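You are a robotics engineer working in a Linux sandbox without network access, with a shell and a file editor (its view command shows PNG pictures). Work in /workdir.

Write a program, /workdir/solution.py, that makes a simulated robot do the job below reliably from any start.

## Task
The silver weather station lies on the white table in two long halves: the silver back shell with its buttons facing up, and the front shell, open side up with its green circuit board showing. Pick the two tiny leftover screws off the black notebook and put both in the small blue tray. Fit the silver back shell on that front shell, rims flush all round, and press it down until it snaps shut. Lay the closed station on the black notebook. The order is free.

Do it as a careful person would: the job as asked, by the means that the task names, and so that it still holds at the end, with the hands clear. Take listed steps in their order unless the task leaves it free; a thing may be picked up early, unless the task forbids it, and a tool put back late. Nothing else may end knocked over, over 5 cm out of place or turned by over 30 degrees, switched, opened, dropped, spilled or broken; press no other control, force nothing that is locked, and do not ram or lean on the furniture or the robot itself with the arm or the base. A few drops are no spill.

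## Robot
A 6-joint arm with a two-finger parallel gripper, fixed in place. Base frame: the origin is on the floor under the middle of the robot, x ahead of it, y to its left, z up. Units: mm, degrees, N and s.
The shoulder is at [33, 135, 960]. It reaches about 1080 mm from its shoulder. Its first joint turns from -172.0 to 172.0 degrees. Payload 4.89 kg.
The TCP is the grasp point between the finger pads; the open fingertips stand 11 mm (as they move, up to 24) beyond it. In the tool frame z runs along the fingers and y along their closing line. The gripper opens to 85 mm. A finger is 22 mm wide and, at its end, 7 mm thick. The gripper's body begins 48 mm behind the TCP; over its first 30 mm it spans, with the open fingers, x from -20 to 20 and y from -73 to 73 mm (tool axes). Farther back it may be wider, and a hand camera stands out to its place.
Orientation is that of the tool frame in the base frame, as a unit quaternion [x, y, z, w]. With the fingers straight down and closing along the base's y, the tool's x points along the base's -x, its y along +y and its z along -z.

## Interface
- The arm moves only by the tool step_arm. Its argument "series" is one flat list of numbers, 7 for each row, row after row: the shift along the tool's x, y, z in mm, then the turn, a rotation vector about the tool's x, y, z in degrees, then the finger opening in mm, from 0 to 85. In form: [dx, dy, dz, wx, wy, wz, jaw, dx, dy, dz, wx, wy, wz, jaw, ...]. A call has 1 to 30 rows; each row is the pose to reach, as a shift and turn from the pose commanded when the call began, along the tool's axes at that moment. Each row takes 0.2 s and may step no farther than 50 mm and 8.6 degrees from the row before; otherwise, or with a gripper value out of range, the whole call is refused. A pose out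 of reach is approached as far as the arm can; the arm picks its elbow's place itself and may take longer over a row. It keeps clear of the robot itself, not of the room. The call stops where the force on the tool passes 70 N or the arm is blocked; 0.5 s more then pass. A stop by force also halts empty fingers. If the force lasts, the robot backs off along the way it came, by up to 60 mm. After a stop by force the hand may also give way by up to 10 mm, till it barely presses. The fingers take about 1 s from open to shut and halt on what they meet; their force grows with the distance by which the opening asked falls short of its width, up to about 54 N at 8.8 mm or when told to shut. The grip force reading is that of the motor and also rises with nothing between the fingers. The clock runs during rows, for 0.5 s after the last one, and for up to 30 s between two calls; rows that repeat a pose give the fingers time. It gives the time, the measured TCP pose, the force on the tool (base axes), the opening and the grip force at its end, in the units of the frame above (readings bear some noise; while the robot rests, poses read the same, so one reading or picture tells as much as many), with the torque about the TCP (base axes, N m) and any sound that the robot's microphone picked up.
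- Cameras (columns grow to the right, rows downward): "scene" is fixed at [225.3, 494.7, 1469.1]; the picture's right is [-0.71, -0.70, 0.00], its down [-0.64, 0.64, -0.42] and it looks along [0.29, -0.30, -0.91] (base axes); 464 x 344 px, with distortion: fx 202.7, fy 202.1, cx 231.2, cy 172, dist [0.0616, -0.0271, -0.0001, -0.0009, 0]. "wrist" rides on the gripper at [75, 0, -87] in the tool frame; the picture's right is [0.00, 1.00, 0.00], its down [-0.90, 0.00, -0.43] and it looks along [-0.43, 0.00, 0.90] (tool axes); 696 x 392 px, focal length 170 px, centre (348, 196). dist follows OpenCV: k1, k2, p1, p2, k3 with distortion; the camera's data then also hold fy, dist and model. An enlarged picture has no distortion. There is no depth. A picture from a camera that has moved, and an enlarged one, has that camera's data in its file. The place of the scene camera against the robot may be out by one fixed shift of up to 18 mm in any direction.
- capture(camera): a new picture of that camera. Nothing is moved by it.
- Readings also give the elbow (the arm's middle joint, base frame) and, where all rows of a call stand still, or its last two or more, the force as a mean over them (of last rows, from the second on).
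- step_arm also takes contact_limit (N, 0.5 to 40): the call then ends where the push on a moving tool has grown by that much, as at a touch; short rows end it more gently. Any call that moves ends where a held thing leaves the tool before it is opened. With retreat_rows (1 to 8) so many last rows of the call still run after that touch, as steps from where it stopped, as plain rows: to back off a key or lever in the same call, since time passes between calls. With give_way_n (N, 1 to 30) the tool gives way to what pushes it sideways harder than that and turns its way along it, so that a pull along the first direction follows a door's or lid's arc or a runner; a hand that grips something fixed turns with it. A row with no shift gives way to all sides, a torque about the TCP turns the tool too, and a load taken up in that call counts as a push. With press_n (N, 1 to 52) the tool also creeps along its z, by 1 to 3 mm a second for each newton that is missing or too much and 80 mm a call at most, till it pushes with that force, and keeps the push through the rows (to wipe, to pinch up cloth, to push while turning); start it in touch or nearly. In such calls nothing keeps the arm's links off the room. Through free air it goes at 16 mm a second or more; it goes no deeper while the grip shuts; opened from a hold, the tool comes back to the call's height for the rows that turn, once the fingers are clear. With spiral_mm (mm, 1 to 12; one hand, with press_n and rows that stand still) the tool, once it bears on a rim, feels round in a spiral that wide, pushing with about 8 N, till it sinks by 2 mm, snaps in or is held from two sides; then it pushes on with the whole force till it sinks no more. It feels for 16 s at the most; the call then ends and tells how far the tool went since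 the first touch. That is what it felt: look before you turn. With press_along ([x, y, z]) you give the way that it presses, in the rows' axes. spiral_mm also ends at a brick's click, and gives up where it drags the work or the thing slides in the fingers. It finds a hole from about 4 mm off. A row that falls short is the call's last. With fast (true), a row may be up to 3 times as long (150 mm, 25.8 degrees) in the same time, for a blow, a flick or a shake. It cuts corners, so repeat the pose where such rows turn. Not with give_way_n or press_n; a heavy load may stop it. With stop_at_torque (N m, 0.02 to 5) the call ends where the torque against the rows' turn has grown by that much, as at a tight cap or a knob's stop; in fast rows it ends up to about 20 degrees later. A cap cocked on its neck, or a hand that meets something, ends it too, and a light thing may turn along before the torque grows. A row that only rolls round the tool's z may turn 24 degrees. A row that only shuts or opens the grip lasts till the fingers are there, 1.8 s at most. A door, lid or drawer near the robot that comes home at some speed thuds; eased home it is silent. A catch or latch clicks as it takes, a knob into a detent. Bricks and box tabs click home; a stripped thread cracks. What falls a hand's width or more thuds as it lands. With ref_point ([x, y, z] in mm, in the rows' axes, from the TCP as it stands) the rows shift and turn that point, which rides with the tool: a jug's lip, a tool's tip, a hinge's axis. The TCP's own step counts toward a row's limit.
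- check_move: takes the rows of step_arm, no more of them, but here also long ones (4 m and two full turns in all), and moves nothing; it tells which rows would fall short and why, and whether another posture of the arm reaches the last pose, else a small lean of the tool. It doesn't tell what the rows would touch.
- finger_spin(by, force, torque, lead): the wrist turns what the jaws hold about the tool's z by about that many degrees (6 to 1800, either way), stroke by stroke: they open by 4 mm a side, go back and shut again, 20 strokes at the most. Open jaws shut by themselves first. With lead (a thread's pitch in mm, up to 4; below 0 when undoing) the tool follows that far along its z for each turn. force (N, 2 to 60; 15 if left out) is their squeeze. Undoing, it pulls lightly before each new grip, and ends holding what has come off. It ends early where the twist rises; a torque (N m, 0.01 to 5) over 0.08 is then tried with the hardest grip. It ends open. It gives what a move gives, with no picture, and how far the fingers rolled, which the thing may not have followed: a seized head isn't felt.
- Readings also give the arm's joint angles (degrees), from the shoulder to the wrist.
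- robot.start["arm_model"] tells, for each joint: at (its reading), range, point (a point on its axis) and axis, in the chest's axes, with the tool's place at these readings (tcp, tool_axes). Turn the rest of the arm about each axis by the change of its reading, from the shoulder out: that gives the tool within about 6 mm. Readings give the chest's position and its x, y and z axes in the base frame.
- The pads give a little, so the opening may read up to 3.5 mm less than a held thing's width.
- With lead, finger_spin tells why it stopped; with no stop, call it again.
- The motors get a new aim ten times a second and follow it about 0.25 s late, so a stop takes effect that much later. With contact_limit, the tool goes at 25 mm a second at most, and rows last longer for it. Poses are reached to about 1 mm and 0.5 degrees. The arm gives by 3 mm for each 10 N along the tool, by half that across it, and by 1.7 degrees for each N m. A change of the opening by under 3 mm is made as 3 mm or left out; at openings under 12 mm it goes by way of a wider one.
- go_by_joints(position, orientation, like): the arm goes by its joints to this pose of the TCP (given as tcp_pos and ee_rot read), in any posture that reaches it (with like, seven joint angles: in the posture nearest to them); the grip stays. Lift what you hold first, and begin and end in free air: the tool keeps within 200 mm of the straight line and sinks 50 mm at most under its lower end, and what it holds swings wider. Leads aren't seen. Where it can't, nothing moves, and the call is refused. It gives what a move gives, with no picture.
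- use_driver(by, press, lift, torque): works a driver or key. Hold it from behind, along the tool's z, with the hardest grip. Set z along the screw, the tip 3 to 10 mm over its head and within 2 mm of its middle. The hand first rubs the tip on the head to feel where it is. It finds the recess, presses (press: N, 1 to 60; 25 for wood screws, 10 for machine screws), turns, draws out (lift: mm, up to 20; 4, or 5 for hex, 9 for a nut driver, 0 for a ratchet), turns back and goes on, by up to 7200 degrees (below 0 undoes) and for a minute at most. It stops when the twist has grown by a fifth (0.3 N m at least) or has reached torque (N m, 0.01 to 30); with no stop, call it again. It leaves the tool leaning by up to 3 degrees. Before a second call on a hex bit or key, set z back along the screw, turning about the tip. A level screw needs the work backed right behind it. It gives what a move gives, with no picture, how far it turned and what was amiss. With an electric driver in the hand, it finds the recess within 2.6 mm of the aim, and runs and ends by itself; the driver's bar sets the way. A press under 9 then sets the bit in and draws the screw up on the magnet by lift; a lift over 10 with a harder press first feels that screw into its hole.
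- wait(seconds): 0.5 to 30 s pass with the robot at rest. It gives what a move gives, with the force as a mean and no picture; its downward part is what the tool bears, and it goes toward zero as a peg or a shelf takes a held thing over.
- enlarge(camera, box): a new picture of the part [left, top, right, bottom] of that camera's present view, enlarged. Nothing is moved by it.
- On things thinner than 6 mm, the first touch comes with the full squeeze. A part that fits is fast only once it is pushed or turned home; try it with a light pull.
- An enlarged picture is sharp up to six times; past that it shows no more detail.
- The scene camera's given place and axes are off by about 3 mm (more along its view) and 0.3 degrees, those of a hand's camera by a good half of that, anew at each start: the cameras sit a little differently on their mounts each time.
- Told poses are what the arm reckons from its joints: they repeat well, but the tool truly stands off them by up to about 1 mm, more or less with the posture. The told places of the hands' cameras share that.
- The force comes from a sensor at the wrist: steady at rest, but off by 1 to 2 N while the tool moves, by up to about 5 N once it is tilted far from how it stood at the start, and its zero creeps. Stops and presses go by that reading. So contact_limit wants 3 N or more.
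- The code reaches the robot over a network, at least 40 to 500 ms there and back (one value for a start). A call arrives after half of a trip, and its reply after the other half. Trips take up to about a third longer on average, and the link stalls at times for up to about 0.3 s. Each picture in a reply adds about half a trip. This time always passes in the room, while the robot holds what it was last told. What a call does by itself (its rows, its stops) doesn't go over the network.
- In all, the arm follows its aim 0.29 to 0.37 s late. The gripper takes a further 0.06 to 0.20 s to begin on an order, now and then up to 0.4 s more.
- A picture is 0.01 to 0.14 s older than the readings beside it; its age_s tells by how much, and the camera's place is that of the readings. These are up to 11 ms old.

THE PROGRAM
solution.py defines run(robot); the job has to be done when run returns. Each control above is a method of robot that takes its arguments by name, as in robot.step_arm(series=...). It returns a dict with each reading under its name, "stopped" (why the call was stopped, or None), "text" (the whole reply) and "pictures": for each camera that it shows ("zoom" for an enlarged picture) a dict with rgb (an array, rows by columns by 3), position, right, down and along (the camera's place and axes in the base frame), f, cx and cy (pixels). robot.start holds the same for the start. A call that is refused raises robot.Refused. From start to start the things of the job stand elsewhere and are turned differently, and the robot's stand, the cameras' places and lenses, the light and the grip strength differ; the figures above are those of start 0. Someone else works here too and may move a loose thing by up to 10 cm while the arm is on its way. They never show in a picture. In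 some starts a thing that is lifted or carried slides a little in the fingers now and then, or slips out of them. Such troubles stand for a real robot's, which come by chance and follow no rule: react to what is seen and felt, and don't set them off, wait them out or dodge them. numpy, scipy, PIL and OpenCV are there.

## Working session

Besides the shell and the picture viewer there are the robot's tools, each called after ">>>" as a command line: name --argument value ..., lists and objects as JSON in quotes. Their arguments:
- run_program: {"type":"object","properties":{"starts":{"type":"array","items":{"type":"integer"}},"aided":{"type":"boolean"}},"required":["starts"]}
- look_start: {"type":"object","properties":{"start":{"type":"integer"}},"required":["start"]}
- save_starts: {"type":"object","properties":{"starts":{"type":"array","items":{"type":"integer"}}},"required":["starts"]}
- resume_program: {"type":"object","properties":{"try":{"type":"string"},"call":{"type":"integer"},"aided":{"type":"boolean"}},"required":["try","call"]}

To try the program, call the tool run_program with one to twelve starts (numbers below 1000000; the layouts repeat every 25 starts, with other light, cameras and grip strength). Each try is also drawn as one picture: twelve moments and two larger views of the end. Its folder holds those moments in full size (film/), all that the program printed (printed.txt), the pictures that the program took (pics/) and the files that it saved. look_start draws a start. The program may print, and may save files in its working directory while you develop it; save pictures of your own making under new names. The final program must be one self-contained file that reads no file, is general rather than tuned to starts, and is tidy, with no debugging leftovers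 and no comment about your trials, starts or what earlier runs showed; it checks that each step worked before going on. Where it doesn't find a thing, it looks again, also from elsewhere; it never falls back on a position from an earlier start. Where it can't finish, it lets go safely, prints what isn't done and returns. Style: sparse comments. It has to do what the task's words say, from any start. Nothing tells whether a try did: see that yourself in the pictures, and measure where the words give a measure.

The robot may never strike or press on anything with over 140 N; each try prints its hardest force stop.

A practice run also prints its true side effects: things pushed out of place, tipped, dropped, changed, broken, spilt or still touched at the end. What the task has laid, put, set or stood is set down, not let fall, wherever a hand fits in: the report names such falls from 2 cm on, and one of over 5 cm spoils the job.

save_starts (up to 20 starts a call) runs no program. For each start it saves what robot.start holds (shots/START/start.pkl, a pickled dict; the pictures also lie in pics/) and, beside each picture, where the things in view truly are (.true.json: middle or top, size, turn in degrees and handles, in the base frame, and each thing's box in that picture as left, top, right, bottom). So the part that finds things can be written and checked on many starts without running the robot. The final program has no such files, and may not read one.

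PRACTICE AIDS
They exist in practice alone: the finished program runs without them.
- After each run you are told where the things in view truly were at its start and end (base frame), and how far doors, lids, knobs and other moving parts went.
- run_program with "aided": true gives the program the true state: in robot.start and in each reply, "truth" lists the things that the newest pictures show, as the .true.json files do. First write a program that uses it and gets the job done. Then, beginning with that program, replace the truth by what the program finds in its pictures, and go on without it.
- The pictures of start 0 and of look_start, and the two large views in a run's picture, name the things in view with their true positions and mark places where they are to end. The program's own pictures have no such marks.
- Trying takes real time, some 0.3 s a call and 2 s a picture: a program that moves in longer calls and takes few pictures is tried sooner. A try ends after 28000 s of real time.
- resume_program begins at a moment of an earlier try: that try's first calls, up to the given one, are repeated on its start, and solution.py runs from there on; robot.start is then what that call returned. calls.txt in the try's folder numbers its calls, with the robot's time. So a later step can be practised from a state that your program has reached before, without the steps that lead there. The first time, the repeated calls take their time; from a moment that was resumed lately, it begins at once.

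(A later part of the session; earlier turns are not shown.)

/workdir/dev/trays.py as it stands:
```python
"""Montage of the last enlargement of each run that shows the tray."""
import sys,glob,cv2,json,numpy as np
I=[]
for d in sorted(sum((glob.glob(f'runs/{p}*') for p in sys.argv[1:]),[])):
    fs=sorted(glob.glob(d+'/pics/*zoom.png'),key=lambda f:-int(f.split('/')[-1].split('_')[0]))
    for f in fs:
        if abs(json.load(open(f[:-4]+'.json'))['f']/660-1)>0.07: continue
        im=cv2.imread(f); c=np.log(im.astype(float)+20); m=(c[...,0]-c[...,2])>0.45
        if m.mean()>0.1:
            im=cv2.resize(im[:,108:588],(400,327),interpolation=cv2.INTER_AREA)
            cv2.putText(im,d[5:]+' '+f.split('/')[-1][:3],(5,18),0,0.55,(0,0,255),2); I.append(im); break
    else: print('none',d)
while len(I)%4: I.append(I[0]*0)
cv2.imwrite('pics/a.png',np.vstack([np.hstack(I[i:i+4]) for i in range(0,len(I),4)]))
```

View /workdir/pics/a.png

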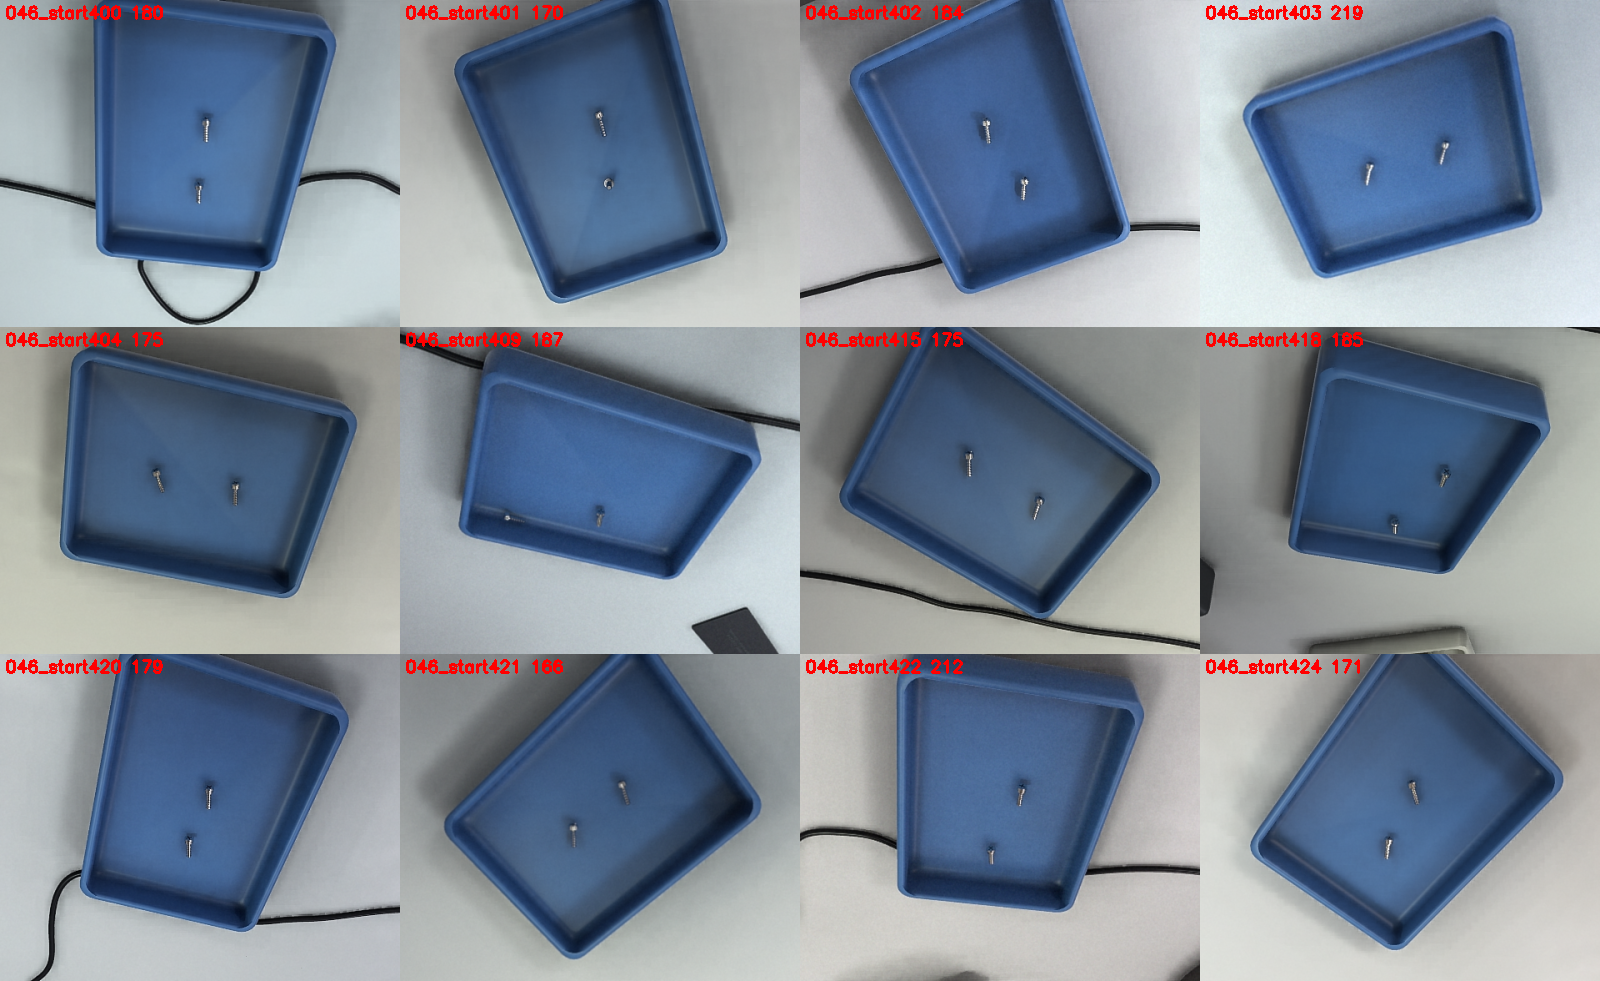

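View /workdir/runs/046_start409/film.png

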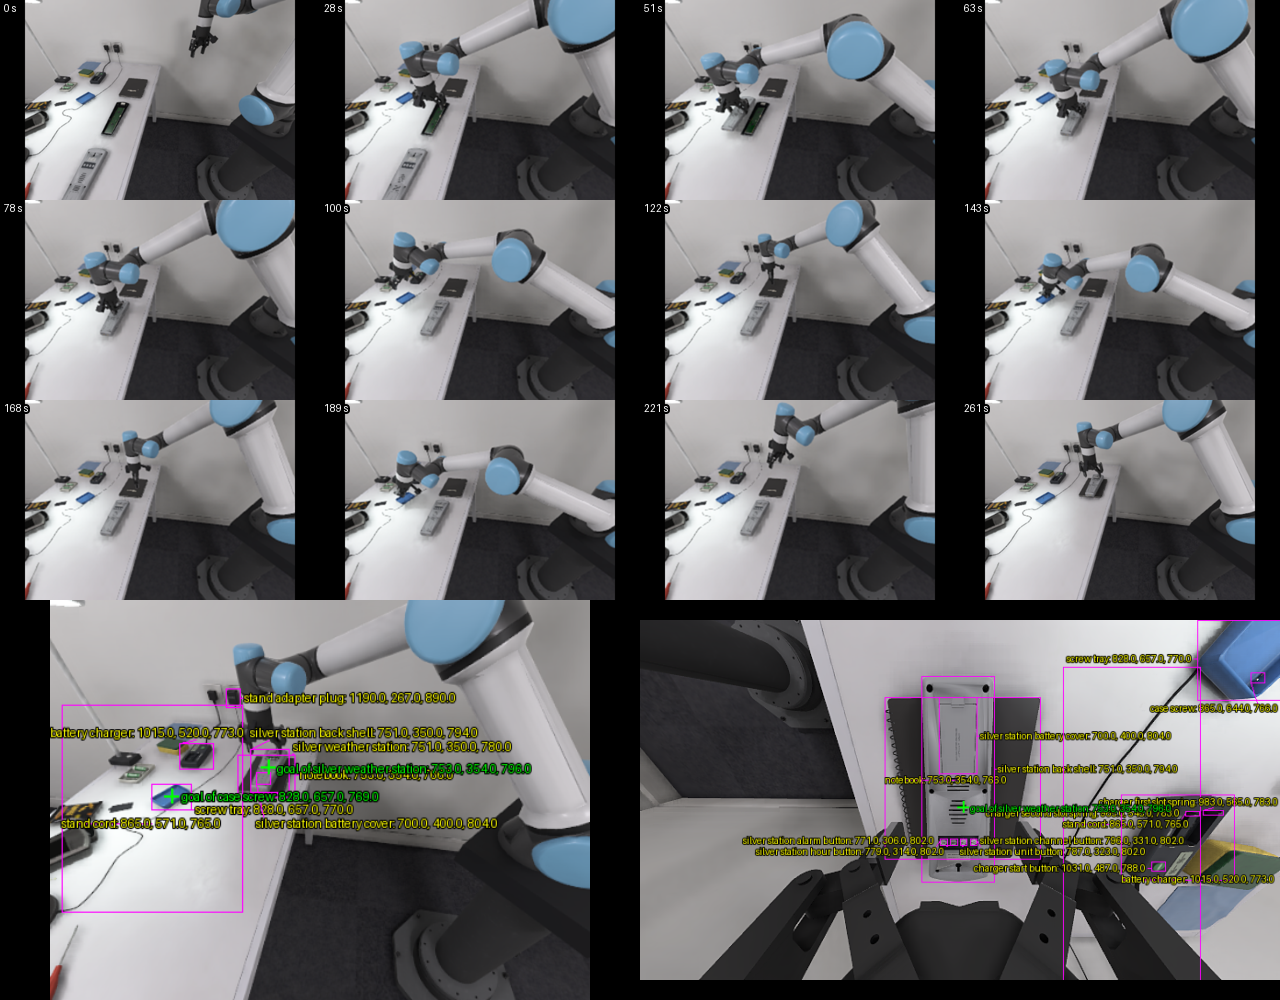

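>>> run_program --starts '[405,406,407,408,410,411,412,413,414,416,417,419]' --aided false

```text
start 405: the program ran to its end; ended at 245 s after 214 calls; force stops 0; side effects: none; picture: runs/047_start405/film.png
truly, at the start (base frame, mm): screw tray middle [602.0, 756.0, 768.0], turned -10.0 degrees; silver weather station middle [566.0, 566.0, 767.0], turned -45.0 degrees; notebook middle [750.0, 354.0, 766.0], turned 45.0 degrees; silver station back shell middle [354.0, 778.0, 770.0], turned -45.0 degrees; silver station battery cover middle [303.0, 829.0, 779.0], turned -45.0 degrees
truly, at the end (base frame, mm): screw tray middle [602.0, 756.0, 768.0], turned -10.0 degrees; silver weather station middle [753.0, 360.0, 780.0], turned -44.0 degrees; notebook middle [754.0, 360.0, 766.0], turned 46.0 degrees; silver station back shell middle [753.0, 360.0, 794.0], turned -44.0 degrees; silver station hour button middle [781.0, 325.0, 802.0], slid to -0.0 (shut 0.0, open 1.0); silver station unit button middle [790.0, 333.0, 802.0], slid to -0.0 (shut 0.0, open 1.0); silver station alarm button middle [773.0, 316.0, 802.0], slid to -0.0 (shut 0.0, open 1.0); silver station channel button middle [798.0, 342.0, 802.0], slid to -0.0 (shut 0.0, open 1.0); silver station battery cover middle [702.0, 410.0, 804.0], turned -44.0 degrees; stand cord middle [865.0, 571.0, 765.0]; charger second slot spring middle [965.0, 545.0, 783.0], slid to -0.0 (shut 0.0, open 2.0); charger start button middle [1031.0, 487.0, 788.0], slid to -0.0 (shut 0.0, open 1.0); charger first slot spring middle [983.0, 565.0, 783.0], slid to -0.0 (shut 0.0, open 2.0); battery charger middle [1015.0, 520.0, 773.0], turned -41.0 degrees; sponge middle [1131.0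, 573.0, 776.0]; stand adapter plug middle [1190.0, 267.0, 890.0], turned -135.0 degrees
truly, parts that move: silver station alarm button slides from 0 (shut) to 1 (open) mm: -0 at the start, -0 to -0 on the way, -0 at the end; silver station hour button slides from 0 (shut) to 1 (open) mm: -0 at the start, -0 to -0 on the way, -0 at the end; silver station talk button slides from 0 (shut) to 1 (open) mm: -0 at the start, -0 to -0 on the way, -0 at the end; tester button slides from 0 (shut) to 1 (open) mm: -0 at the start, -0 to -0 on the way, -0 at the end; silver station unit button slides from 0 (shut) to 1 (open) mm: -0 at the start, -0 to -0 on the way, -0 at the end; silver station channel button slides from 0 (shut) to 1 (open) mm: -0 at the start, -0 to -0 on the way, -0 at the end; battery tester slot spring slides from 0 (shut) to 2 (open) mm: -0 at the start, -0 to -0 on the way, -0 at the end; sensor channel switch slides from 0 (shut) to 16 (open) mm: 0 at the start, 0 to 0 on the way, 0 at the end

start 406: the program ran to its end; ended at 252 s after 204 calls; force stops 0; side effects: none; picture: runs/047_start406/film.png
truly, at the start (base frame, mm): screw tray middle [555.0, 777.0, 768.0], turned 56.0 degrees; silver weather station middle [565.0, 566.0, 767.0], turned -45.0 degrees; notebook middle [749.0, 354.0, 766.0], turned 45.0 degrees
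truly, at the end (base frame, mm): screw tray middle [555.0, 777.0, 768.0], turned 56.0 degrees; silver weather station middle [750.0, 353.0, 780.0], turned -44.0 degrees; notebook middle [752.0, 354.0, 766.0], turned 46.0 degrees; silver station back shell middle [750.0, 353.0, 794.0], turned -44.0 degrees; silver station unit button middle [787.0, 326.0, 802.0], slid to -0.0 (shut 0.0, open 1.0); silver station hour button middle [778.0, 317.0, 802.0], slid to -0.0 (shut 0.0, open 1.0); silver station channel button middle [795.0, 334.0, 802.0], slid to -0.0 (shut 0.0, open 1.0); silver station alarm button middle [770.0, 309.0, 802.0], slid to -0.0 (shut 0.0, open 1.0); silver station battery cover middle [699.0, 402.0, 804.0], turned -44.0 degrees; stand cord middle [865.0, 572.0, 765.0]; charger second slot spring middle [965.0, 545.0, 783.0], slid to -0.0 (shut 0.0, open 2.0); charger start button middle [1031.0, 487.0, 788.0], slid to -0.0 (shut 0.0, open 1.0); charger first slot spring middle [983.0, 566.0, 783.0], slid to -0.0 (shut 0.0, open 2.0); battery charger middle [1014.0, 520.0, 773.0], turned -41.0 degrees; stand adapter plug middle [1190.0, 267.0, 890.0], turned -135.0 degrees
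truly, parts that move: silver station alarm button slides from 0 (shut) to 1 (open) mm: -0 at the start, -0 to -0 on the way, -0 at the end; silver station hour button slides from 0 (shut) to 1 (open) mm: -0 at the start, -0 to -0 on the way, -0 at the end; silver station unit button slides from 0 (shut) to 1 (open) mm: -0 at the start, -0 to -0 on the way, -0 at the end; silver station channel button slides from 0 (shut) to 1 (open) mm: -0 at the start, -0 to -0 on the way, -0 at the end; silver station talk button slides from 0 (shut) to 1 (open) mm: -0 at the start, -0 to -0 on the way, -0 at the end; tester button slides from 0 (shut) to 1 (open) mm: -0 at the start, -0 to -0 on the way, -0 at the end; charger start button slides from 0 (shut) to 1 (open) mm: -0 at the start, -0 to -0 on the way, -0 at the end; sensor channel switch slides from 0 (shut) to 16 (open) mm: 0 at the start, 0 to 0 on the way, 0 at the end

start 407: the program ran to its end; ended at 224 s after 194 calls; force stops 0; side effects: none; picture: runs/047_start407/film.png
truly, at the start (base frame, mm): screw tray middle [709.0, 570.0, 768.0], turned -118.0 degrees; silver weather station middle [530.0, 530.0, 767.0], turned -45.0 degrees; notebook middle [714.0, 318.0, 766.0], turned 45.0 degrees
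truly, at the end (base frame, mm): screw tray middle [709.0, 570.0, 768.0], turned -118.0 degrees; silver weather station middle [712.0, 316.0, 780.0], turned -45.0 degrees; notebook middle [714.0, 318.0, 766.0], turned 45.0 degrees; silver station back shell middle [712.0, 316.0, 794.0], turned -45.0 degrees; silver station unit button middle [748.0, 289.0, 802.0], slid to -0.0 (shut 0.0, open 1.0); silver station hour button middle [740.0, 280.0, 802.0], slid to -0.0 (shut 0.0, open 1.0); silver station channel button middle [757.0, 297.0, 802.0], slid to -0.0 (shut 0.0, open 1.0); silver station alarm button middle [731.0, 272.0, 802.0], slid to -0.0 (shut 0.0, open 1.0); silver station battery cover middle [661.0, 366.0, 804.0], turned -45.0 degrees; stand cord middle [829.0, 536.0, 765.0]; charger second slot spring middle [930.0, 509.0, 783.0], slid to -0.0 (shut 0.0, open 2.0); charger start button middle [996.0, 451.0, 788.0], slid to -0.0 (shut 0.0, open 1.0); charger first slot spring middle [948.0, 530.0, 783.0], slid to -0.0 (shut 0.0, open 2.0); battery charger middle [979.0, 484.0, 773.0], turned -41.0 degrees
truly, parts that move: silver station alarm button slides from 0 (shut) to 1 (open) mm: -0 at the start, -0 to -0 on the way, -0 at the end; silver station hour button slides from 0 (shut) to 1 (open) mm: -0 at the start, -0 to -0 on the way, -0 at the end; silver station talk button slides from 0 (shut) to 1 (open) mm: -0 at the start, -0 to -0 on the way, -0 at the end; tester button slides from 0 (shut) to 1 (open) mm: -0 at the start, -0 to -0 on the way, -0 at the end; silver station unit button slides from 0 (shut) to 1 (open) mm: -0 at the start, -0 to -0 on the way, -0 at the end; silver station channel button slides from 0 (shut) to 1 (open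) mm: -0 at the start, -0 to -0 on the way, -0 at the end; battery tester slot spring slides from 0 (shut) to 2 (open) mm: -0 at the start, -0 to -0 on the way, -0 at the end; charger start button slides from 0 (shut) to 1 (open) mm: -0 at the start, -0 to -0 on the way, -0 at the end

start 408: the program ran to its end; ended at 328 s after 257 calls; force stops 1, the hardest at 70 N; side effects: none; picture: runs/047_start408/film.png
truly, at the start (base frame, mm): screw tray middle [813.0, 581.0, 768.0], turned 27.0 degrees; silver weather station middle [495.0, 495.0, 767.0], turned -45.0 degrees; notebook middle [679.0, 283.0, 766.0], turned 45.0 degrees; silver station back shell middle [283.0, 707.0, 770.0], turned -45.0 degrees; silver station battery cover middle [232.0, 758.0, 779.0], turned -45.0 degrees; cross-head screwdriver middle [378.0, 866.0, 769.0], turned -25.0 degrees
truly, at the end (base frame, mm): case screw middle [802.0, 575.0, 766.0], turned -58.0 degrees; screw tray middle [813.0, 581.0, 768.0], turned 27.0 degrees; case screw middle [829.0, 589.0, 765.0], turned 121.0 degrees; silver weather station middle [684.0, 285.0, 780.0], turned -44.0 degrees; notebook middle [683.0, 283.0, 766.0], turned 46.0 degrees; silver station back shell middle [684.0, 285.0, 794.0], turned -44.0 degrees; silver station unit button middle [721.0, 258.0, 802.0], slid to -0.0 (shut 0.0, open 1.0); silver station hour button middle [712.0, 250.0, 802.0], slid to -0.0 (shut 0.0, open 1.0); silver station channel button middle [729.0, 267.0, 802.0], slid to -0.0 (shut 0.0, open 1.0); silver station alarm button middle [704.0, 241.0, 802.0], slid to -0.0 (shut 0.0, open 1.0); silver station battery cover middle [633.0, 335.0, 804.0], turned -44.0 degrees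; stand cord middle [794.0, 501.0, 765.0]; charger second slot spring middle [895.0, 474.0, 783.0], slid to -0.0 (shut 0.0, open 2.0); charger start button middle [960.0, 416.0, 788.0], slid to -0.0 (shut 0.0, open 1.0); charger first slot spring middle [912.0, 494.0, 783.0], slid to -0.0 (shut 0.0, open 2.0); battery charger middle [944.0, 449.0, 773.0], turned -41.0 degrees
truly, parts that move: silver station alarm button slides from 0 (shut) to 1 (open) mm: -0 at the start, -0 to -0 on the way, -0 at the end; silver station hour button slides from 0 (shut) to 1 (open) mm: -0 at the start, -0 to -0 on the way, -0 at the end; silver station unit button slides from 0 (shut) to 1 (open) mm: -0 at the start, -0 to -0 on the way, -0 at the end; silver station channel button slides from 0 (shut) to 1 (open) mm: -0 at the start, -0 to -0 on the way, -0 at the end; silver station talk button slides from 0 (shut) to 1 (open) mm: -0 at the start, -0 to -0 on the way, -0 at the end; tester button slides from 0 (shut) to 1 (open) mm: -0 at the start, -0 to -0 on the way, -0 at the end; charger start button slides from 0 (shut) to 1 (open) mm: -0 at the start, -0 to -0 on the way, -0 at the end; grey station talk button slides from 0 (shut) to 1 (open) mm: -0 at the start, -0 to -0 on the way, -0 at the end

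start 410: the program ran to its end; ended at 297 s after 219 calls; force stops 0; side effects: none; picture: runs/047_start410/film.png
truly, at the start (base frame, mm): screw tray middle [624.0, 719.0, 770.0], turned 91.0 degrees; silver weather station middle [530.0, 530.0, 767.0], turned -45.0 degrees; notebook middle [714.0, 318.0, 766.0], turned 45.0 degrees
truly, at the end (base frame, mm): screw tray middle [623.0, 718.0, 769.0], turned 92.0 degrees; silver weather station middle [716.0, 318.0, 780.0], turned -44.0 degrees; notebook middle [717.0, 318.0, 766.0], turned 46.0 degrees; silver station back shell middle [716.0, 318.0, 794.0], turned -44.0 degrees; silver station unit button middle [753.0, 291.0, 802.0], slid to -0.0 (shut 0.0, open 1.0); silver station hour button middle [744.0, 282.0, 802.0], slid to -0.0 (shut 0.0, open 1.0); silver station channel button middle [761.0, 299.0, 802.0], slid to -0.0 (shut 0.0, open 1.0); silver station alarm button middle [736.0, 273.0, 802.0], slid to -0.0 (shut 0.0, open 1.0); silver station battery cover middle [665.0, 368.0, 804.0], turned -44.0 degrees; stand cord middle [829.0, 536.0, 765.0]; charger second slot spring middle [930.0, 509.0, 783.0], slid to -0.0 (shut 0.0, open 2.0); charger start button middle [996.0, 451.0, 788.0], slid to -0.0 (shut 0.0, open 1.0); charger first slot spring middle [948.0, 530.0, 783.0], slid to -0.0 (shut 0.0, open 2.0); battery charger middle [979.0, 484.0, 773.0], turned -41.0 degrees; stand adapter plug middle [1155.0, 231.0, 890.0], turned -135.0 degrees; sponge middle [1096.0, 537.0, 776.0]
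truly, parts that move: silver station alarm button slides from 0 (shut) to 1 (open) mm: -0 at the start, -0 to -0 on the way, -0 at the end; silver station hour button slides from 0 (shut) to 1 (open) mm: -0 at the start, -0 to -0 on the way, -0 at the end; silver station talk button slides from 0 (shut) to 1 (open) mm: -0 at the start, -0 to -0 on the way, -0 at the end; silver station unit button slides from 0 (shut) to 1 (open) mm: -0 at the start, -0 to -0 on the way, -0 at the end; silver station channel button slides from 0 (shut) to 1 (open) mm: -0 at the start, -0 to -0 on the way, -0 at the end; charger second slot spring slides from 0 (shut) to 2 (open) mm: -0 at the start, -0 to -0 on the way, -0 at the end; charger first slot spring slides from 0 (shut) to 2 (open) mm: -0 at the start, -0 to -0 on the way, -0 at the end; charger start button slides from 0 (shut) to 1 (open) mm: -0 at the start, -0 to -0 on the way, -0 at the end

start 411: the program ran to its end; ended at 385 s after 333 calls; force stops 0; side effects: none; picture: runs/047_start411/film.png
truly, at the start (base frame, mm): screw tray middle [542.0, 757.0, 768.0], turned -40.0 degrees; silver weather station middle [566.0, 566.0, 767.0], turned -45.0 degrees; notebook middle [750.0, 354.0, 766.0], turned 45.0 degrees
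truly, at the end (base frame, mm): screw tray middle [542.0, 757.0, 768.0], turned -40.0 degrees; silver weather station middle [756.0, 352.0, 780.0], turned -44.0 degrees; notebook middle [757.0, 352.0, 766.0], turned 46.0 degrees; silver station back shell middle [756.0, 352.0, 794.0], turned -44.0 degrees; silver station unit button middle [792.0, 325.0, 802.0], slid to -0.0 (shut 0.0, open 1.0); silver station hour button middle [784.0, 317.0, 802.0], slid to -0.0 (shut 0.0, open 1.0); silver station channel button middle [801.0, 334.0, 802.0], slid to -0.0 (shut 0.0, open 1.0); silver station alarm button middle [776.0, 308.0, 802.0], slid to -0.0 (shut 0.0, open 1.0); silver station battery cover middle [705.0, 402.0, 804.0], turned -44.0 degrees; stand cord middle [865.0, 571.0, 765.0]; charger second slot spring middle [965.0, 545.0, 783.0], slid to -0.0 (shut 0.0, open 2.0); charger start button middle [1031.0, 487.0, 788.0], slid to -0.0 (shut 0.0, open 1.0); charger first slot spring middle [983.0, 565.0, 783.0], slid to -0.0 (shut 0.0, open 2.0); battery charger middle [1015.0, 520.0, 773.0], turned -41.0 degrees; sponge middle [1131.0, 573.0, 776.0]; battery charger cord middle [1189.0, 396.0, 779.0]
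truly, parts that move: silver station alarm button slides from 0 (shut) to 1 (open) mm: -0 at the start, -0 to -0 on the way, -0 at the end; silver station talk button slides from 0 (shut) to 1 (open) mm: -0 at the start, -0 to -0 on the way, -0 at the end; tester button slides from 0 (shut) to 1 (open) mm: -0 at the start, -0 to -0 on the way, -0 at the end; silver station hour button slides from 0 (shut) to 1 (open) mm: -0 at the start, -0 to -0 on the way, -0 at the end; silver station unit button slides from 0 (shut) to 1 (open) mm: -0 at the start, -0 to -0 on the way, -0 at the end; silver station channel button slides from 0 (shut) to 1 (open) mm: -0 at the start, -0 to -0 on the way, -0 at the end; charger first slot spring slides from 0 (shut) to 2 (open) mm: -0 at the start, -0 to -0 on the way, -0 at the end; sensor channel switch slides from 0 (shut) to 16 (open) mm: 0 at the start, 0 to 0 on the way, 0 at the end
clear_screws: stopped in row 15: the held thing left the tool; the commanded pose is now the measured one
lay_station: the station does not lie flat on the notebook
lay_station: the station does not lie flat on the notebook
lay_station: the station does not lie flat on the notebook
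lay_station: the station does not lie flat on the notebook
Not done: laying the station on the notebook

start 412: the program ran to its end; ended at 234 s after 204 calls; force stops 0; side effects: none; picture: runs/047_start412/film.png
truly, at the start (base frame, mm): screw tray middle [822.0, 599.0, 768.0], turned -122.0 degrees; silver weather station middle [495.0, 566.0, 767.0], turned -45.0 degrees; notebook middle [679.0, 354.0, 766.0], turned 45.0 degrees
truly, at the end (base frame, mm): screw tray middle [823.0, 598.0, 768.0], turned -122.0 degrees; case screw middle [838.0, 609.0, 766.0], turned 135.0 degrees; silver weather station middle [682.0, 352.0, 780.0], turned -45.0 degrees; notebook middle [682.0, 353.0, 766.0], turned 45.0 degrees; silver station back shell middle [682.0, 352.0, 794.0], turned -45.0 degrees; silver station unit button middle [718.0, 325.0, 802.0], slid to -0.0 (shut 0.0, open 1.0); silver station hour button middle [709.0, 316.0, 802.0], slid to -0.0 (shut 0.0, open 1.0); silver station channel button middle [726.0, 333.0, 802.0], slid to -0.0 (shut 0.0, open 1.0); silver station alarm button middle [701.0, 308.0, 802.0], slid to -0.0 (shut 0.0, open 1.0); silver station battery cover middle [631.0, 403.0, 804.0], turned -45.0 degrees; stand cord middle [794.0, 571.0, 765.0]; charger second slot spring middle [895.0, 545.0, 783.0], slid to -0.0 (shut 0.0, open 2.0); charger start button middle [960.0, 487.0, 788.0], slid to -0.0 (shut 0.0, open 1.0); charger first slot spring middle [912.0, 565.0, 783.0], slid to -0.0 (shut 0.0, open 2.0); battery charger middle [944.0, 520.0, 773.0], turned -41.0 degrees; stand adapter plug middle [1119.0, 267.0, 890.0], turned -135.0 degrees
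truly, parts that move: silver station alarm button slides from 0 (shut) to 1 (open) mm: -0 at the start, -0 to -0 on the way, -0 at the end; silver station hour button slides from 0 (shut) to 1 (open) mm: -0 at the start, -0 to -0 on the way, -0 at the end; silver station unit button slides from 0 (shut) to 1 (open) mm: -0 at the start, -0 to -0 on the way, -0 at the end; silver station channel button slides from 0 (shut) to 1 (open) mm: -0 at the start, -0 to -0 on the way, -0 at the end; silver station talk button slides from 0 (shut) to 1 (open) mm: -0 at the start, -0 to -0 on the way, -0 at the end; clamp lamp button slides from 0 (shut) to 2 (open) mm: -0 at the start, -0 to -0 on the way, -0 at the end; charger start button slides from 0 (shut) to 1 (open) mm: -0 at the start, -0 to -0 on the way, -0 at the end; grey station talk button slides from 0 (shut) to 1 (open) mm: -0 at the start, -0 to -0 on the way, -0 at the end

start 413: the program ran to its end; ended at 288 s after 193 calls; force stops 0; side effects: none; picture: runs/047_start413/film.png
truly, at the start (base frame, mm): screw tray middle [479.0, 685.0, 768.0], turned -38.0 degrees; silver weather station middle [495.0, 495.0, 767.0], turned -45.0 degrees; notebook middle [679.0, 283.0, 766.0], turned 45.0 degrees
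truly, at the end (base frame, mm): screw tray middle [479.0, 685.0, 768.0], turned -38.0 degrees; silver weather station middle [678.0, 283.0, 780.0], turned -45.0 degrees; notebook middle [680.0, 283.0, 766.0], turned 45.0 degrees; silver station back shell middle [678.0, 283.0, 794.0], turned -45.0 degrees; silver station unit button middle [714.0, 256.0, 802.0], slid to -0.0 (shut 0.0, open 1.0); silver station hour button middle [706.0, 247.0, 802.0], slid to -0.0 (shut 0.0, open 1.0); silver station channel button middle [723.0, 264.0, 802.0], slid to -0.0 (shut 0.0, open 1.0); silver station alarm button middle [697.0, 239.0, 802.0], slid to -0.0 (shut 0.0, open 1.0); silver station battery cover middle [628.0, 334.0, 804.0], turned -45.0 degrees; stand cord middle [794.0, 501.0, 765.0]; charger second slot spring middle [895.0, 474.0, 783.0], slid to -0.0 (shut 0.0, open 2.0); charger start button middle [960.0, 416.0, 788.0], slid to -0.0 (shut 0.0, open 1.0); charger first slot spring middle [912.0, 494.0, 783.0], slid to -0.0 (shut 0.0, open 2.0); battery charger middle [944.0, 449.0, 773.0], turned -41.0 degrees; stand adapter plug middle [1119.0, 196.0, 890.0], turned -135.0 degrees
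truly, parts that move: silver station alarm button slides from 0 (shut) to 1 (open) mm: -0 at the start, -0 to -0 on the way, -0 at the end; silver station hour button slides from 0 (shut) to 1 (open) mm: -0 at the start, -0 to -0 on the way, -0 at the end; silver station unit button slides from 0 (shut) to 1 (open) mm: -0 at the start, -0 to -0 on the way, -0 at the end; silver station talk button slides from 0 (shut) to 1 (open) mm: -0 at the start, -0 to -0 on the way, -0 at the end; tester button slides from 0 (shut) to 1 (open) mm: -0 at the start, -0 to -0 on the way, -0 at the end; silver station channel button slides from 0 (shut) to 1 (open) mm: -0 at the start, -0 to -0 on the way, -0 at the end; sensor channel switch slides from 0 (shut) to 16 (open) mm: 0 at the start, 0 to 0 on the way, 0 at the end; charger start button slides from 0 (shut) to 1 (open) mm: -0 at the start, -0 to -0 on the way, -0 at the end

start 414: the program ran to its end; ended at 311 s after 199 calls; force stops 0; side effects: none; picture: runs/047_start414/film.png
truly, at the start (base frame, mm): screw tray middle [529.0, 721.0, 768.0], turned 134.0 degrees; silver weather station middle [530.0, 531.0, 767.0], turned -45.0 degrees; notebook middle [714.0, 318.0, 766.0], turned 45.0 degrees
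truly, at the end (base frame, mm): screw tray middle [529.0, 721.0, 768.0], turned 134.0 degrees; silver weather station middle [717.0, 317.0, 780.0], turned -45.0 degrees; notebook middle [717.0, 317.0, 766.0], turned 45.0 degrees; silver station back shell middle [717.0, 317.0, 794.0], turned -45.0 degrees; silver station unit button middle [753.0, 289.0, 802.0], slid to -0.0 (shut 0.0, open 1.0); silver station hour button middle [744.0, 281.0, 802.0], slid to -0.0 (shut 0.0, open 1.0); silver station channel button middle [761.0, 298.0, 802.0], slid to -0.0 (shut 0.0, open 1.0); silver station alarm button middle [736.0, 272.0, 802.0], slid to -0.0 (shut 0.0, open 1.0); silver station battery cover middle [666.0, 367.0, 804.0], turned -45.0 degrees; stand cord middle [829.0, 536.0, 765.0]; charger second slot spring middle [930.0, 510.0, 783.0], slid to -0.0 (shut 0.0, open 2.0); charger start button middle [996.0, 452.0, 788.0], slid to -0.0 (shut 0.0, open 1.0); charger first slot spring middle [947.0, 530.0, 783.0], slid to -0.0 (shut 0.0, open 2.0); battery charger middle [979.0, 485.0, 773.0], turned -41.0 degrees; stand adapter plug middle [1155.0, 232.0, 890.0], turned -135.0 degrees; sponge middle [1096.0, 538.0, 776.0]
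truly, parts that move: silver station alarm button slides from 0 (shut) to 1 (open) mm: -0 at the start, -0 to -0 on the way, -0 at the end; silver station hour button slides from 0 (shut) to 1 (open) mm: -0 at the start, -0 to -0 on the way, -0 at the end; silver station unit button slides from 0 (shut) to 1 (open) mm: -0 at the start, -0 to -0 on the way, -0 at the end; silver station channel button slides from 0 (shut) to 1 (open) mm: -0 at the start, -0 to -0 on the way, -0 at the end; silver station talk button slides from 0 (shut) to 1 (open) mm: -0 at the start, -0 to -0 on the way, -0 at the end; tester button slides from 0 (shut) to 1 (open) mm: -0 at the start, -0 to -0 on the way, -0 at the end; charger second slot spring slides from 0 (shut) to 2 (open) mm: -0 at the start, -0 to -0 on the way, -0 at the end; charger first slot spring slides from 0 (shut) to 2 (open) mm: -0 at the start, -0 to -0 on the way, -0 at the end

start 416: the program ran to its end; ended at 260 s after 211 calls; force stops 0; side effects: none; picture: runs/047_start416/film.png
truly, at the start (base frame, mm): screw tray middle [691.0, 549.0, 768.0], turned -126.0 degrees; silver weather station middle [530.0, 460.0, 767.0], turned -45.0 degrees; notebook middle [714.0, 247.0, 766.0], turned 45.0 degrees; silver station back shell middle [318.0, 672.0, 770.0], turned -45.0 degrees; silver station battery cover middle [268.0, 723.0, 779.0], turned -45.0 degrees
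truly, at the end (base frame, mm): screw tray middle [691.0, 549.0, 768.0], turned -126.0 degrees; silver weather station middle [715.0, 251.0, 780.0], turned -45.0 degrees; notebook middle [713.0, 249.0, 766.0], turned 45.0 degrees; silver station back shell middle [715.0, 251.0, 794.0], turned -45.0 degrees; silver station hour button middle [742.0, 215.0, 802.0], slid to -0.0 (shut 0.0, open 1.0); silver station unit button middle [750.0, 224.0, 802.0], slid to -0.0 (shut 0.0, open 1.0); silver station alarm button middle [733.0, 207.0, 802.0], slid to -0.0 (shut 0.0, open 1.0); silver station channel button middle [759.0, 232.0, 802.0], slid to -0.0 (shut 0.0, open 1.0); silver station battery cover middle [664.0, 302.0, 804.0], turned -45.0 degrees; stand cord middle [829.0, 465.0, 765.0]; charger second slot spring middle [930.0, 439.0, 783.0], slid to -0.0 (shut 0.0, open 2.0); charger start button middle [996.0, 381.0, 788.0], slid to -0.0 (shut 0.0, open 1.0); charger first slot spring middle [948.0, 459.0, 783.0], slid to -0.0 (shut 0.0, open 2.0); battery charger middle [979.0, 414.0, 773.0], turned -41.0 degrees; stand adapter plug middle [1155.0, 160.0, 890.0], turned -135.0 degrees; sponge middle [1096.0, 467.0, 776.0]
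truly, parts that move: silver station alarm button slides from 0 (shut) to 1 (open) mm: -0 at the start, -0 to -0 on the way, -0 at the end; silver station hour button slides from 0 (shut) to 1 (open) mm: -0 at the start, -0 to -0 on the way, -0 at the end; silver station unit button slides from 0 (shut) to 1 (open) mm: -0 at the start, -0 to -0 on the way, -0 at the end; silver station channel button slides from 0 (shut) to 1 (open) mm: -0 at the start, -0 to -0 on the way, -0 at the end; silver station talk button slides from 0 (shut) to 1 (open) mm: -0 at the start, -0 to -0 on the way, -0 at the end; tester button slides from 0 (shut) to 1 (open) mm: -0 at the start, -0 to -0 on the way, -0 at the end; charger second slot spring slides from 0 (shut) to 2 (open) mm: -0 at the start, -0 to -0 on the way, -0 at the end; charger start button slides from 0 (shut) to 1 (open) mm: -0 at the start, -0 to -0 on the way, -0 at the end

start 417: the program ran to its end; ended at 264 s after 197 calls; force stops 0; side effects: none; picture: runs/047_start417/film.png
truly, at the start (base frame, mm): screw tray middle [811.0, 434.0, 768.0], turned -147.0 degrees; silver weather station middle [565.0, 495.0, 767.0], turned -45.0 degrees; notebook middle [749.0, 283.0, 766.0], turned 45.0 degrees
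truly, at the end (base frame, mm): screw tray middle [812.0, 433.0, 768.0], turned -147.0 degrees; silver weather station middle [753.0, 284.0, 780.0], turned -45.0 degrees; notebook middle [749.0, 283.0, 766.0], turned 45.0 degrees; silver station back shell middle [753.0, 284.0, 794.0], turned -45.0 degrees; silver station hour button middle [780.0, 248.0, 802.0], slid to -0.0 (shut 0.0, open 1.0); silver station unit button middle [789.0, 257.0, 802.0], slid to -0.0 (shut 0.0, open 1.0); silver station alarm button middle [772.0, 240.0, 802.0], slid to -0.0 (shut 0.0, open 1.0); silver station channel button middle [797.0, 265.0, 802.0], slid to -0.0 (shut 0.0, open 1.0); silver station battery cover middle [702.0, 335.0, 804.0], turned -45.0 degrees; stand cord middle [865.0, 501.0, 765.0]; charger second slot spring middle [965.0, 474.0, 783.0], slid to -0.0 (shut 0.0, open 2.0); charger start button middle [1031.0, 417.0, 788.0], slid to -0.0 (shut 0.0, open 1.0); charger first slot spring middle [983.0, 495.0, 783.0], slid to -0.0 (shut 0.0, open 2.0); battery charger middle [1015.0, 449.0, 773.0], turned -41.0 degrees; stand adapter plug middle [1190.0, 196.0, 890.0], turned -135.0 degrees; sponge middle [1131.0, 503.0, 776.0]
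truly, parts that move: silver station alarm button slides from 0 (shut) to 1 (open) mm: -0 at the start, -0 to -0 on the way, -0 at the end; silver station hour button slides from 0 (shut) to 1 (open) mm: -0 at the start, -0 to -0 on the way, -0 at the end; silver station unit button slides from 0 (shut) to 1 (open) mm: -0 at the start, -0 to -0 on the way, -0 at the end; silver station channel button slides from 0 (shut) to 1 (open) mm: -0 at the start, -0 to -0 on the way, -0 at the end; silver station talk button slides from 0 (shut) to 1 (open) mm: -0 at the start, -0 to -0 on the way, -0 at the end; charger start button slides from 0 (shut) to 1 (open) mm: -0 at the start, -0 to -0 on the way, -0 at the end; grey station talk button slides from 0 (shut) to 1 (open) mm: -0 at the start, -0 to -0 on the way, -0 at the end; charger second slot spring slides from 0 (shut) to 2 (open) mm: -0 at the start, -0 to -0 on the way, -0 at the end

start 419: the program ran to its end; ended at 263 s after 193 calls; force stops 0; side effects: none; picture: runs/047_start419/film.png
truly, at the start (base frame, mm): screw tray middle [699.0, 576.0, 768.0], turned -38.0 degrees; silver weather station middle [495.0, 566.0, 767.0], turned -45.0 degrees; notebook middle [679.0, 354.0, 766.0], turned 45.0 degrees
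truly, at the end (base frame, mm): case screw middle [710.0, 569.0, 766.0], turned -71.0 degrees; screw tray middle [699.0, 576.0, 768.0], turned -38.0 degrees; case screw middle [690.0, 587.0, 765.0], turned 102.0 degrees; silver weather station middle [682.0, 352.0, 780.0], turned -44.0 degrees; notebook middle [682.0, 354.0, 766.0], turned 46.0 degrees; silver station back shell middle [682.0, 352.0, 794.0], turned -44.0 degrees; silver station unit button middle [718.0, 326.0, 802.0], slid to -0.0 (shut 0.0, open 1.0); silver station hour button middle [710.0, 317.0, 802.0], slid to -0.0 (shut 0.0, open 1.0); silver station channel button middle [727.0, 334.0, 802.0], slid to -0.0 (shut 0.0, open 1.0); silver station alarm button middle [702.0, 308.0, 802.0], slid to -0.0 (shut 0.0, open 1.0); silver station battery cover middle [630.0, 402.0, 804.0], turned -44.0 degrees; stand cord middle [794.0, 571.0, 765.0]; charger second slot spring middle [895.0, 545.0, 783.0], slid to -0.0 (shut 0.0, open 2.0); charger start button middle [960.0, 487.0, 788.0], slid to -0.0 (shut 0.0, open 1.0); charger first slot spring middle [912.0, 565.0, 783.0], slid to -0.0 (shut 0.0, open 2.0); battery charger middle [944.0, 520.0, 773.0], turned -41.0 degrees
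truly, parts that move: silver station alarm button slides from 0 (shut) to 1 (open) mm: -0 at the start, -0 to -0 on the way, -0 at the end; silver station talk button slides from 0 (shut) to 1 (open) mm: -0 at the start, -0 to -0 on the way, -0 at the end; tester button slides from 0 (shut) to 1 (open) mm: -0 at the start, -0 to -0 on the way, -0 at the end; silver station hour button slides from 0 (shut) to 1 (open) mm: -0 at the start, -0 to -0 on the way, -0 at the end; silver station unit button slides from 0 (shut) to 1 (open) mm: -0 at the start, -0 to -0 on the way, -0 at the end; silver station channel button slides from 0 (shut) to 1 (open) mm: -0 at the start, -0 to -0 on the way, -0 at the end; charger start button slides from 0 (shut) to 1 (open) mm: -0 at the start, -0 to -0 on the way, -0 at the end; grey station talk button slides from 0 (shut) to 1 (open) mm: -0 at the start, -0 to -0 on the way, -0 at the end
```

View /workdir/runs/047_start411/film.png

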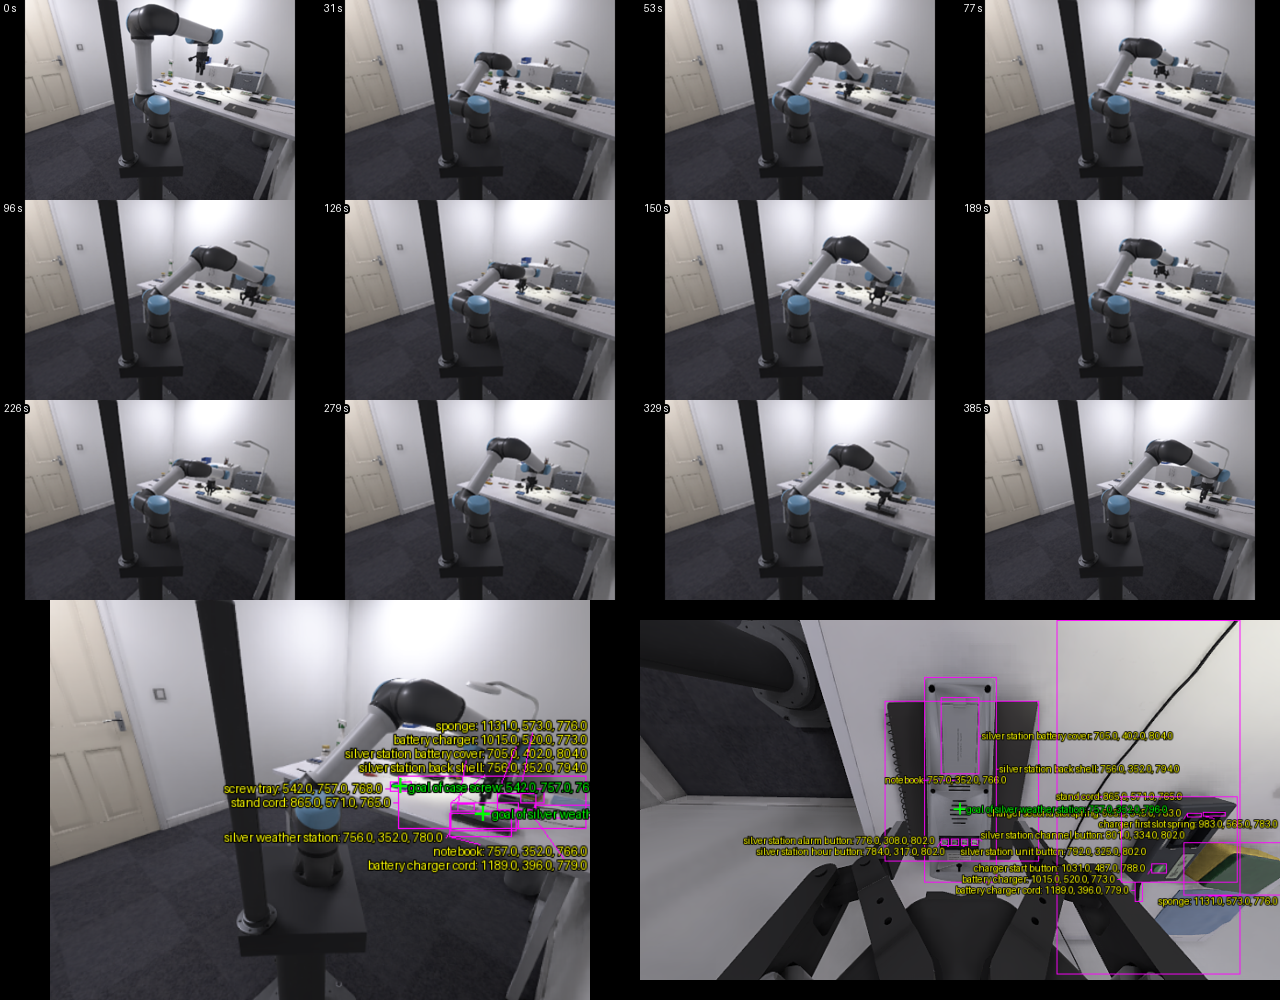

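```bash
cd /workdir && for d in runs/047_*; do echo "$d: $(cat $d/printed.txt | tr '\n' '|')"; done; python3 dev/trays.py 047; sed -n 195,333p runs/047_start411/calls.txt | tr '\n' ';'; ls runs/047_start411/pics | tail -130 | grep png | tr '\n' ' '; cat dev/dbg.py; grep -n 'dbg$' dev/main.py
```

```text
runs/047_start405: 
runs/047_start406: 
runs/047_start407: 
runs/047_start408: 
runs/047_start410: 
runs/047_start411: clear_screws: stopped in row 15: the held thing left the tool; the commanded pose is now the measured one|lay_station: the station does not lie flat on the notebook|lay_station: the station does not lie flat on the notebook|lay_station: the station does not lie flat on the notebook|lay_station: the station does not lie flat on the notebook|Not done: laying the station on the notebook|
runs/047_start412: 
runs/047_start413: 
runs/047_start414: 
runs/047_start416: 
runs/047_start417: 
runs/047_start419: 
195 234.5 s check_move;196 234.6 s check_move;197 236.0 s step_arm;198 238.6 s step_arm;199 238.7 s capture;200 243.5 s step_arm;201 244.5 s step_arm;202 246.2 s step_arm;203 248.2 s step_arm;204 248.4 s check_move;205 250.4 s step_arm;206 250.5 s capture;207 251.3 s check_move;208 251.4 s check_move;209 253.4 s step_arm;210 253.6 s capture;211 254.3 s enlarge;212 254.6 s check_move;213 258.4 s step_arm;214 258.5 s capture;215 259.8 s check_move;216 262.3 s step_arm;217 262.5 s capture;218 263.7 s enlarge;219 264.1 s enlarge;220 264.5 s enlarge;221 264.8 s enlarge;222 265.2 s enlarge;223 265.5 s enlarge;224 265.8 s check_move;225 268.4 s step_arm;226 268.5 s capture;227 269.8 s check_move;228 272.4 s step_arm;229 272.5 s capture;230 273.6 s enlarge;231 274.0 s enlarge;232 274.4 s enlarge;233 274.7 s enlarge;234 275.1 s enlarge;235 275.4 s enlarge;236 278.8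 s step_arm;237 280.3 s step_arm;238 280.5 s enlarge;239 280.7 s enlarge;240 280.9 s enlarge;241 282.7 s step_arm;242 285.1 s step_arm;243 287.5 s step_arm;244 289.7 s step_arm;245 289.8 s enlarge;246 290.1 s enlarge;247 294.1 s step_arm;248 294.2 s capture;249 294.4 s enlarge;250 294.6 s enlarge;251 296.5 s step_arm;252 300.6 s step_arm;253 300.7 s enlarge;254 300.9 s enlarge;255 303.1 s step_arm;256 304.9 s step_arm;257 305.1 s enlarge;258 305.3 s enlarge;259 305.5 s enlarge;260 307.0 s step_arm;261 308.6 s step_arm;262 308.8 s enlarge;263 309.0 s enlarge;264 309.2 s enlarge;265 311.0 s step_arm;266 313.4 s step_arm;267 315.9 s step_arm;268 317.7 s step_arm;269 317.9 s enlarge;270 318.1 s enlarge;271 320.0 s step_arm;272 320.1 s capture;273 320.3 s enlarge;274 320.6 s enlarge;275 322.4 s step_arm;276 326.3 s step_arm;277 326.5 s enlarge;278 326.7 s enlarge;279 328.9 s step_arm;280 330.7 s step_arm;281 330.8 s enlarge;282 331.0 s enlarge;283 331.2 s enlarge;284 332.9 s step_arm;285 334.4 s step_arm;286 334.6 s enlarge;287 334.8 s enlarge;288 335.0 s enlarge;289 336.9 s step_arm;290 339.3 s step_arm;291 341.7 s step_arm;292 343.5 s step_arm;293 343.6 s enlarge;294 343.8 s enlarge;295 345.6 s step_arm;296 345.8 s capture;297 346.0 s enlarge;298 346.2 s enlarge;299 348.0 s step_arm;300 352.0 s step_arm;301 352.1 s enlarge;302 352.4 s enlarge;303 354.4 s step_arm;304 356.2 s step_arm;305 356.3 s enlarge;306 356.5 s enlarge;307 356.7 s enlarge;308 358.4 s step_arm;309 359.9 s step_arm;310 360.1 s enlarge;311 360.3 s enlarge;312 360.5 s enlarge;313 362.4 s step_arm;314 364.7 s step_arm;315 367.1 s step_arm;316 368.9 s step_arm;317 369.0 s enlarge;318 369.3 s enlarge;319 371.1 s step_arm;320 371.2 s capture;321 371.5 s enlarge;322 371.7 s enlarge;323 373.5 s step_arm;324 377.5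 s step_arm;325 377.6 s enlarge;326 377.9 s enlarge;327 379.8 s step_arm;328 381.6 s step_arm;329 381.8 s enlarge;330 382.0 s enlarge;331 382.2 s enlarge;332 383.8 s step_arm;333 384.8 s step_arm;249_zoom.png 250_zoom.png 251_zoom.png 253_zoom.png 254_zoom.png 257_wrist.png 260_wrist.png 261_zoom.png 262_zoom.png 263_zoom.png 264_zoom.png 265_zoom.png 266_zoom.png 270_zoom.png 271_zoom.png 272_zoom.png 277_zoom.png 278_zoom.png 281_wrist.png 282_zoom.png 283_zoom.png 286_zoom.png 287_zoom.png 290_zoom.png 291_zoom.png 292_zoom.png 295_zoom.png 296_zoom.png 297_zoom.png 303_zoom.png 304_zoom.png 306_wrist.png 307_zoom.png 308_zoom.png 311_zoom.png 312_zoom.png 316_zoom.png 317_zoom.png 318_zoom.png 321_zoom.png 322_zoom.png 323_zoom.png 328_zoom.png 329_zoom.png 331_wrist.png 332_zoom.png 333_zoom.png 337_zoom.png 338_zoom.png 341_zoom.png 342_zoom.png 343_zoom.png 346_zoom.png 347_zoom.png 348_zoom.png 354_zoom.png 355_zoom.png 357_wrist.png 358_zoom.png 359_zoom.png 362_zoom.png 363_zoom.png 366_zoom.png 367_zoom.png 368_zoom.png 

_LOG = []
def log(*a):
    def f(x):
        if isinstance(x, Pose):
            return '%s ypr%s' % (x.p.round(2), Rotation.from_matrix(x.R).as_euler('ZYX', degrees=True).round(2))
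        return str(x)
    with open('log.txt', 'a') as fh:
        fh.write(' '.join(f(x) for x in a) + '\n')
248:    log('   spot', kind, [round(float(h[0]), 2) for h in hits[1:]], max(hits, key=lambda hit: hit[0])[1])  # dbg
306:    log('   fit', kind, len(good), len(found), '%.2f' % errors.max(), pose)  # dbg
351:            log('   blob %.1f x %.1f area %.0f' % (length, width, len(points) * FINE ** 2))  # dbg
403:    log('   islands', [(round(part.sum() * res ** 2), round(x[part].mean()), round(y[part].mean())) for part in parts])  # dbg
415:    log('   under', np.round(samples(-85) + samples(-45) + samples(-125), 2))  # dbg
464:            log('     >', self.reading['time_s'], self.reading['tcp_pos'], self.reading['contact_force'], self.opening, self.reading['finger_force'], options, (self.reading['stopped'] or '')[:150], self.reading.get('heard', ''), 'SHORT' if 'short by' in self.reading['text'] else '')  # dbg
574:        log('find', kind)  # dbg
625:        log('   held', self.held)  # dbg
646:        log('   misfit', ends.round(2).tolist())  # dbg
668:                self.misfit(back)  # dbg
778:                log('stray search', place.round())  # dbg
806:                    log('   pinch', twist, shift, lean)  # dbg
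823:            log('   screw', screw)  # dbg
851:            log('MISS')  # dbg
951:            log('STEP', step.__name__)  # dbg
```

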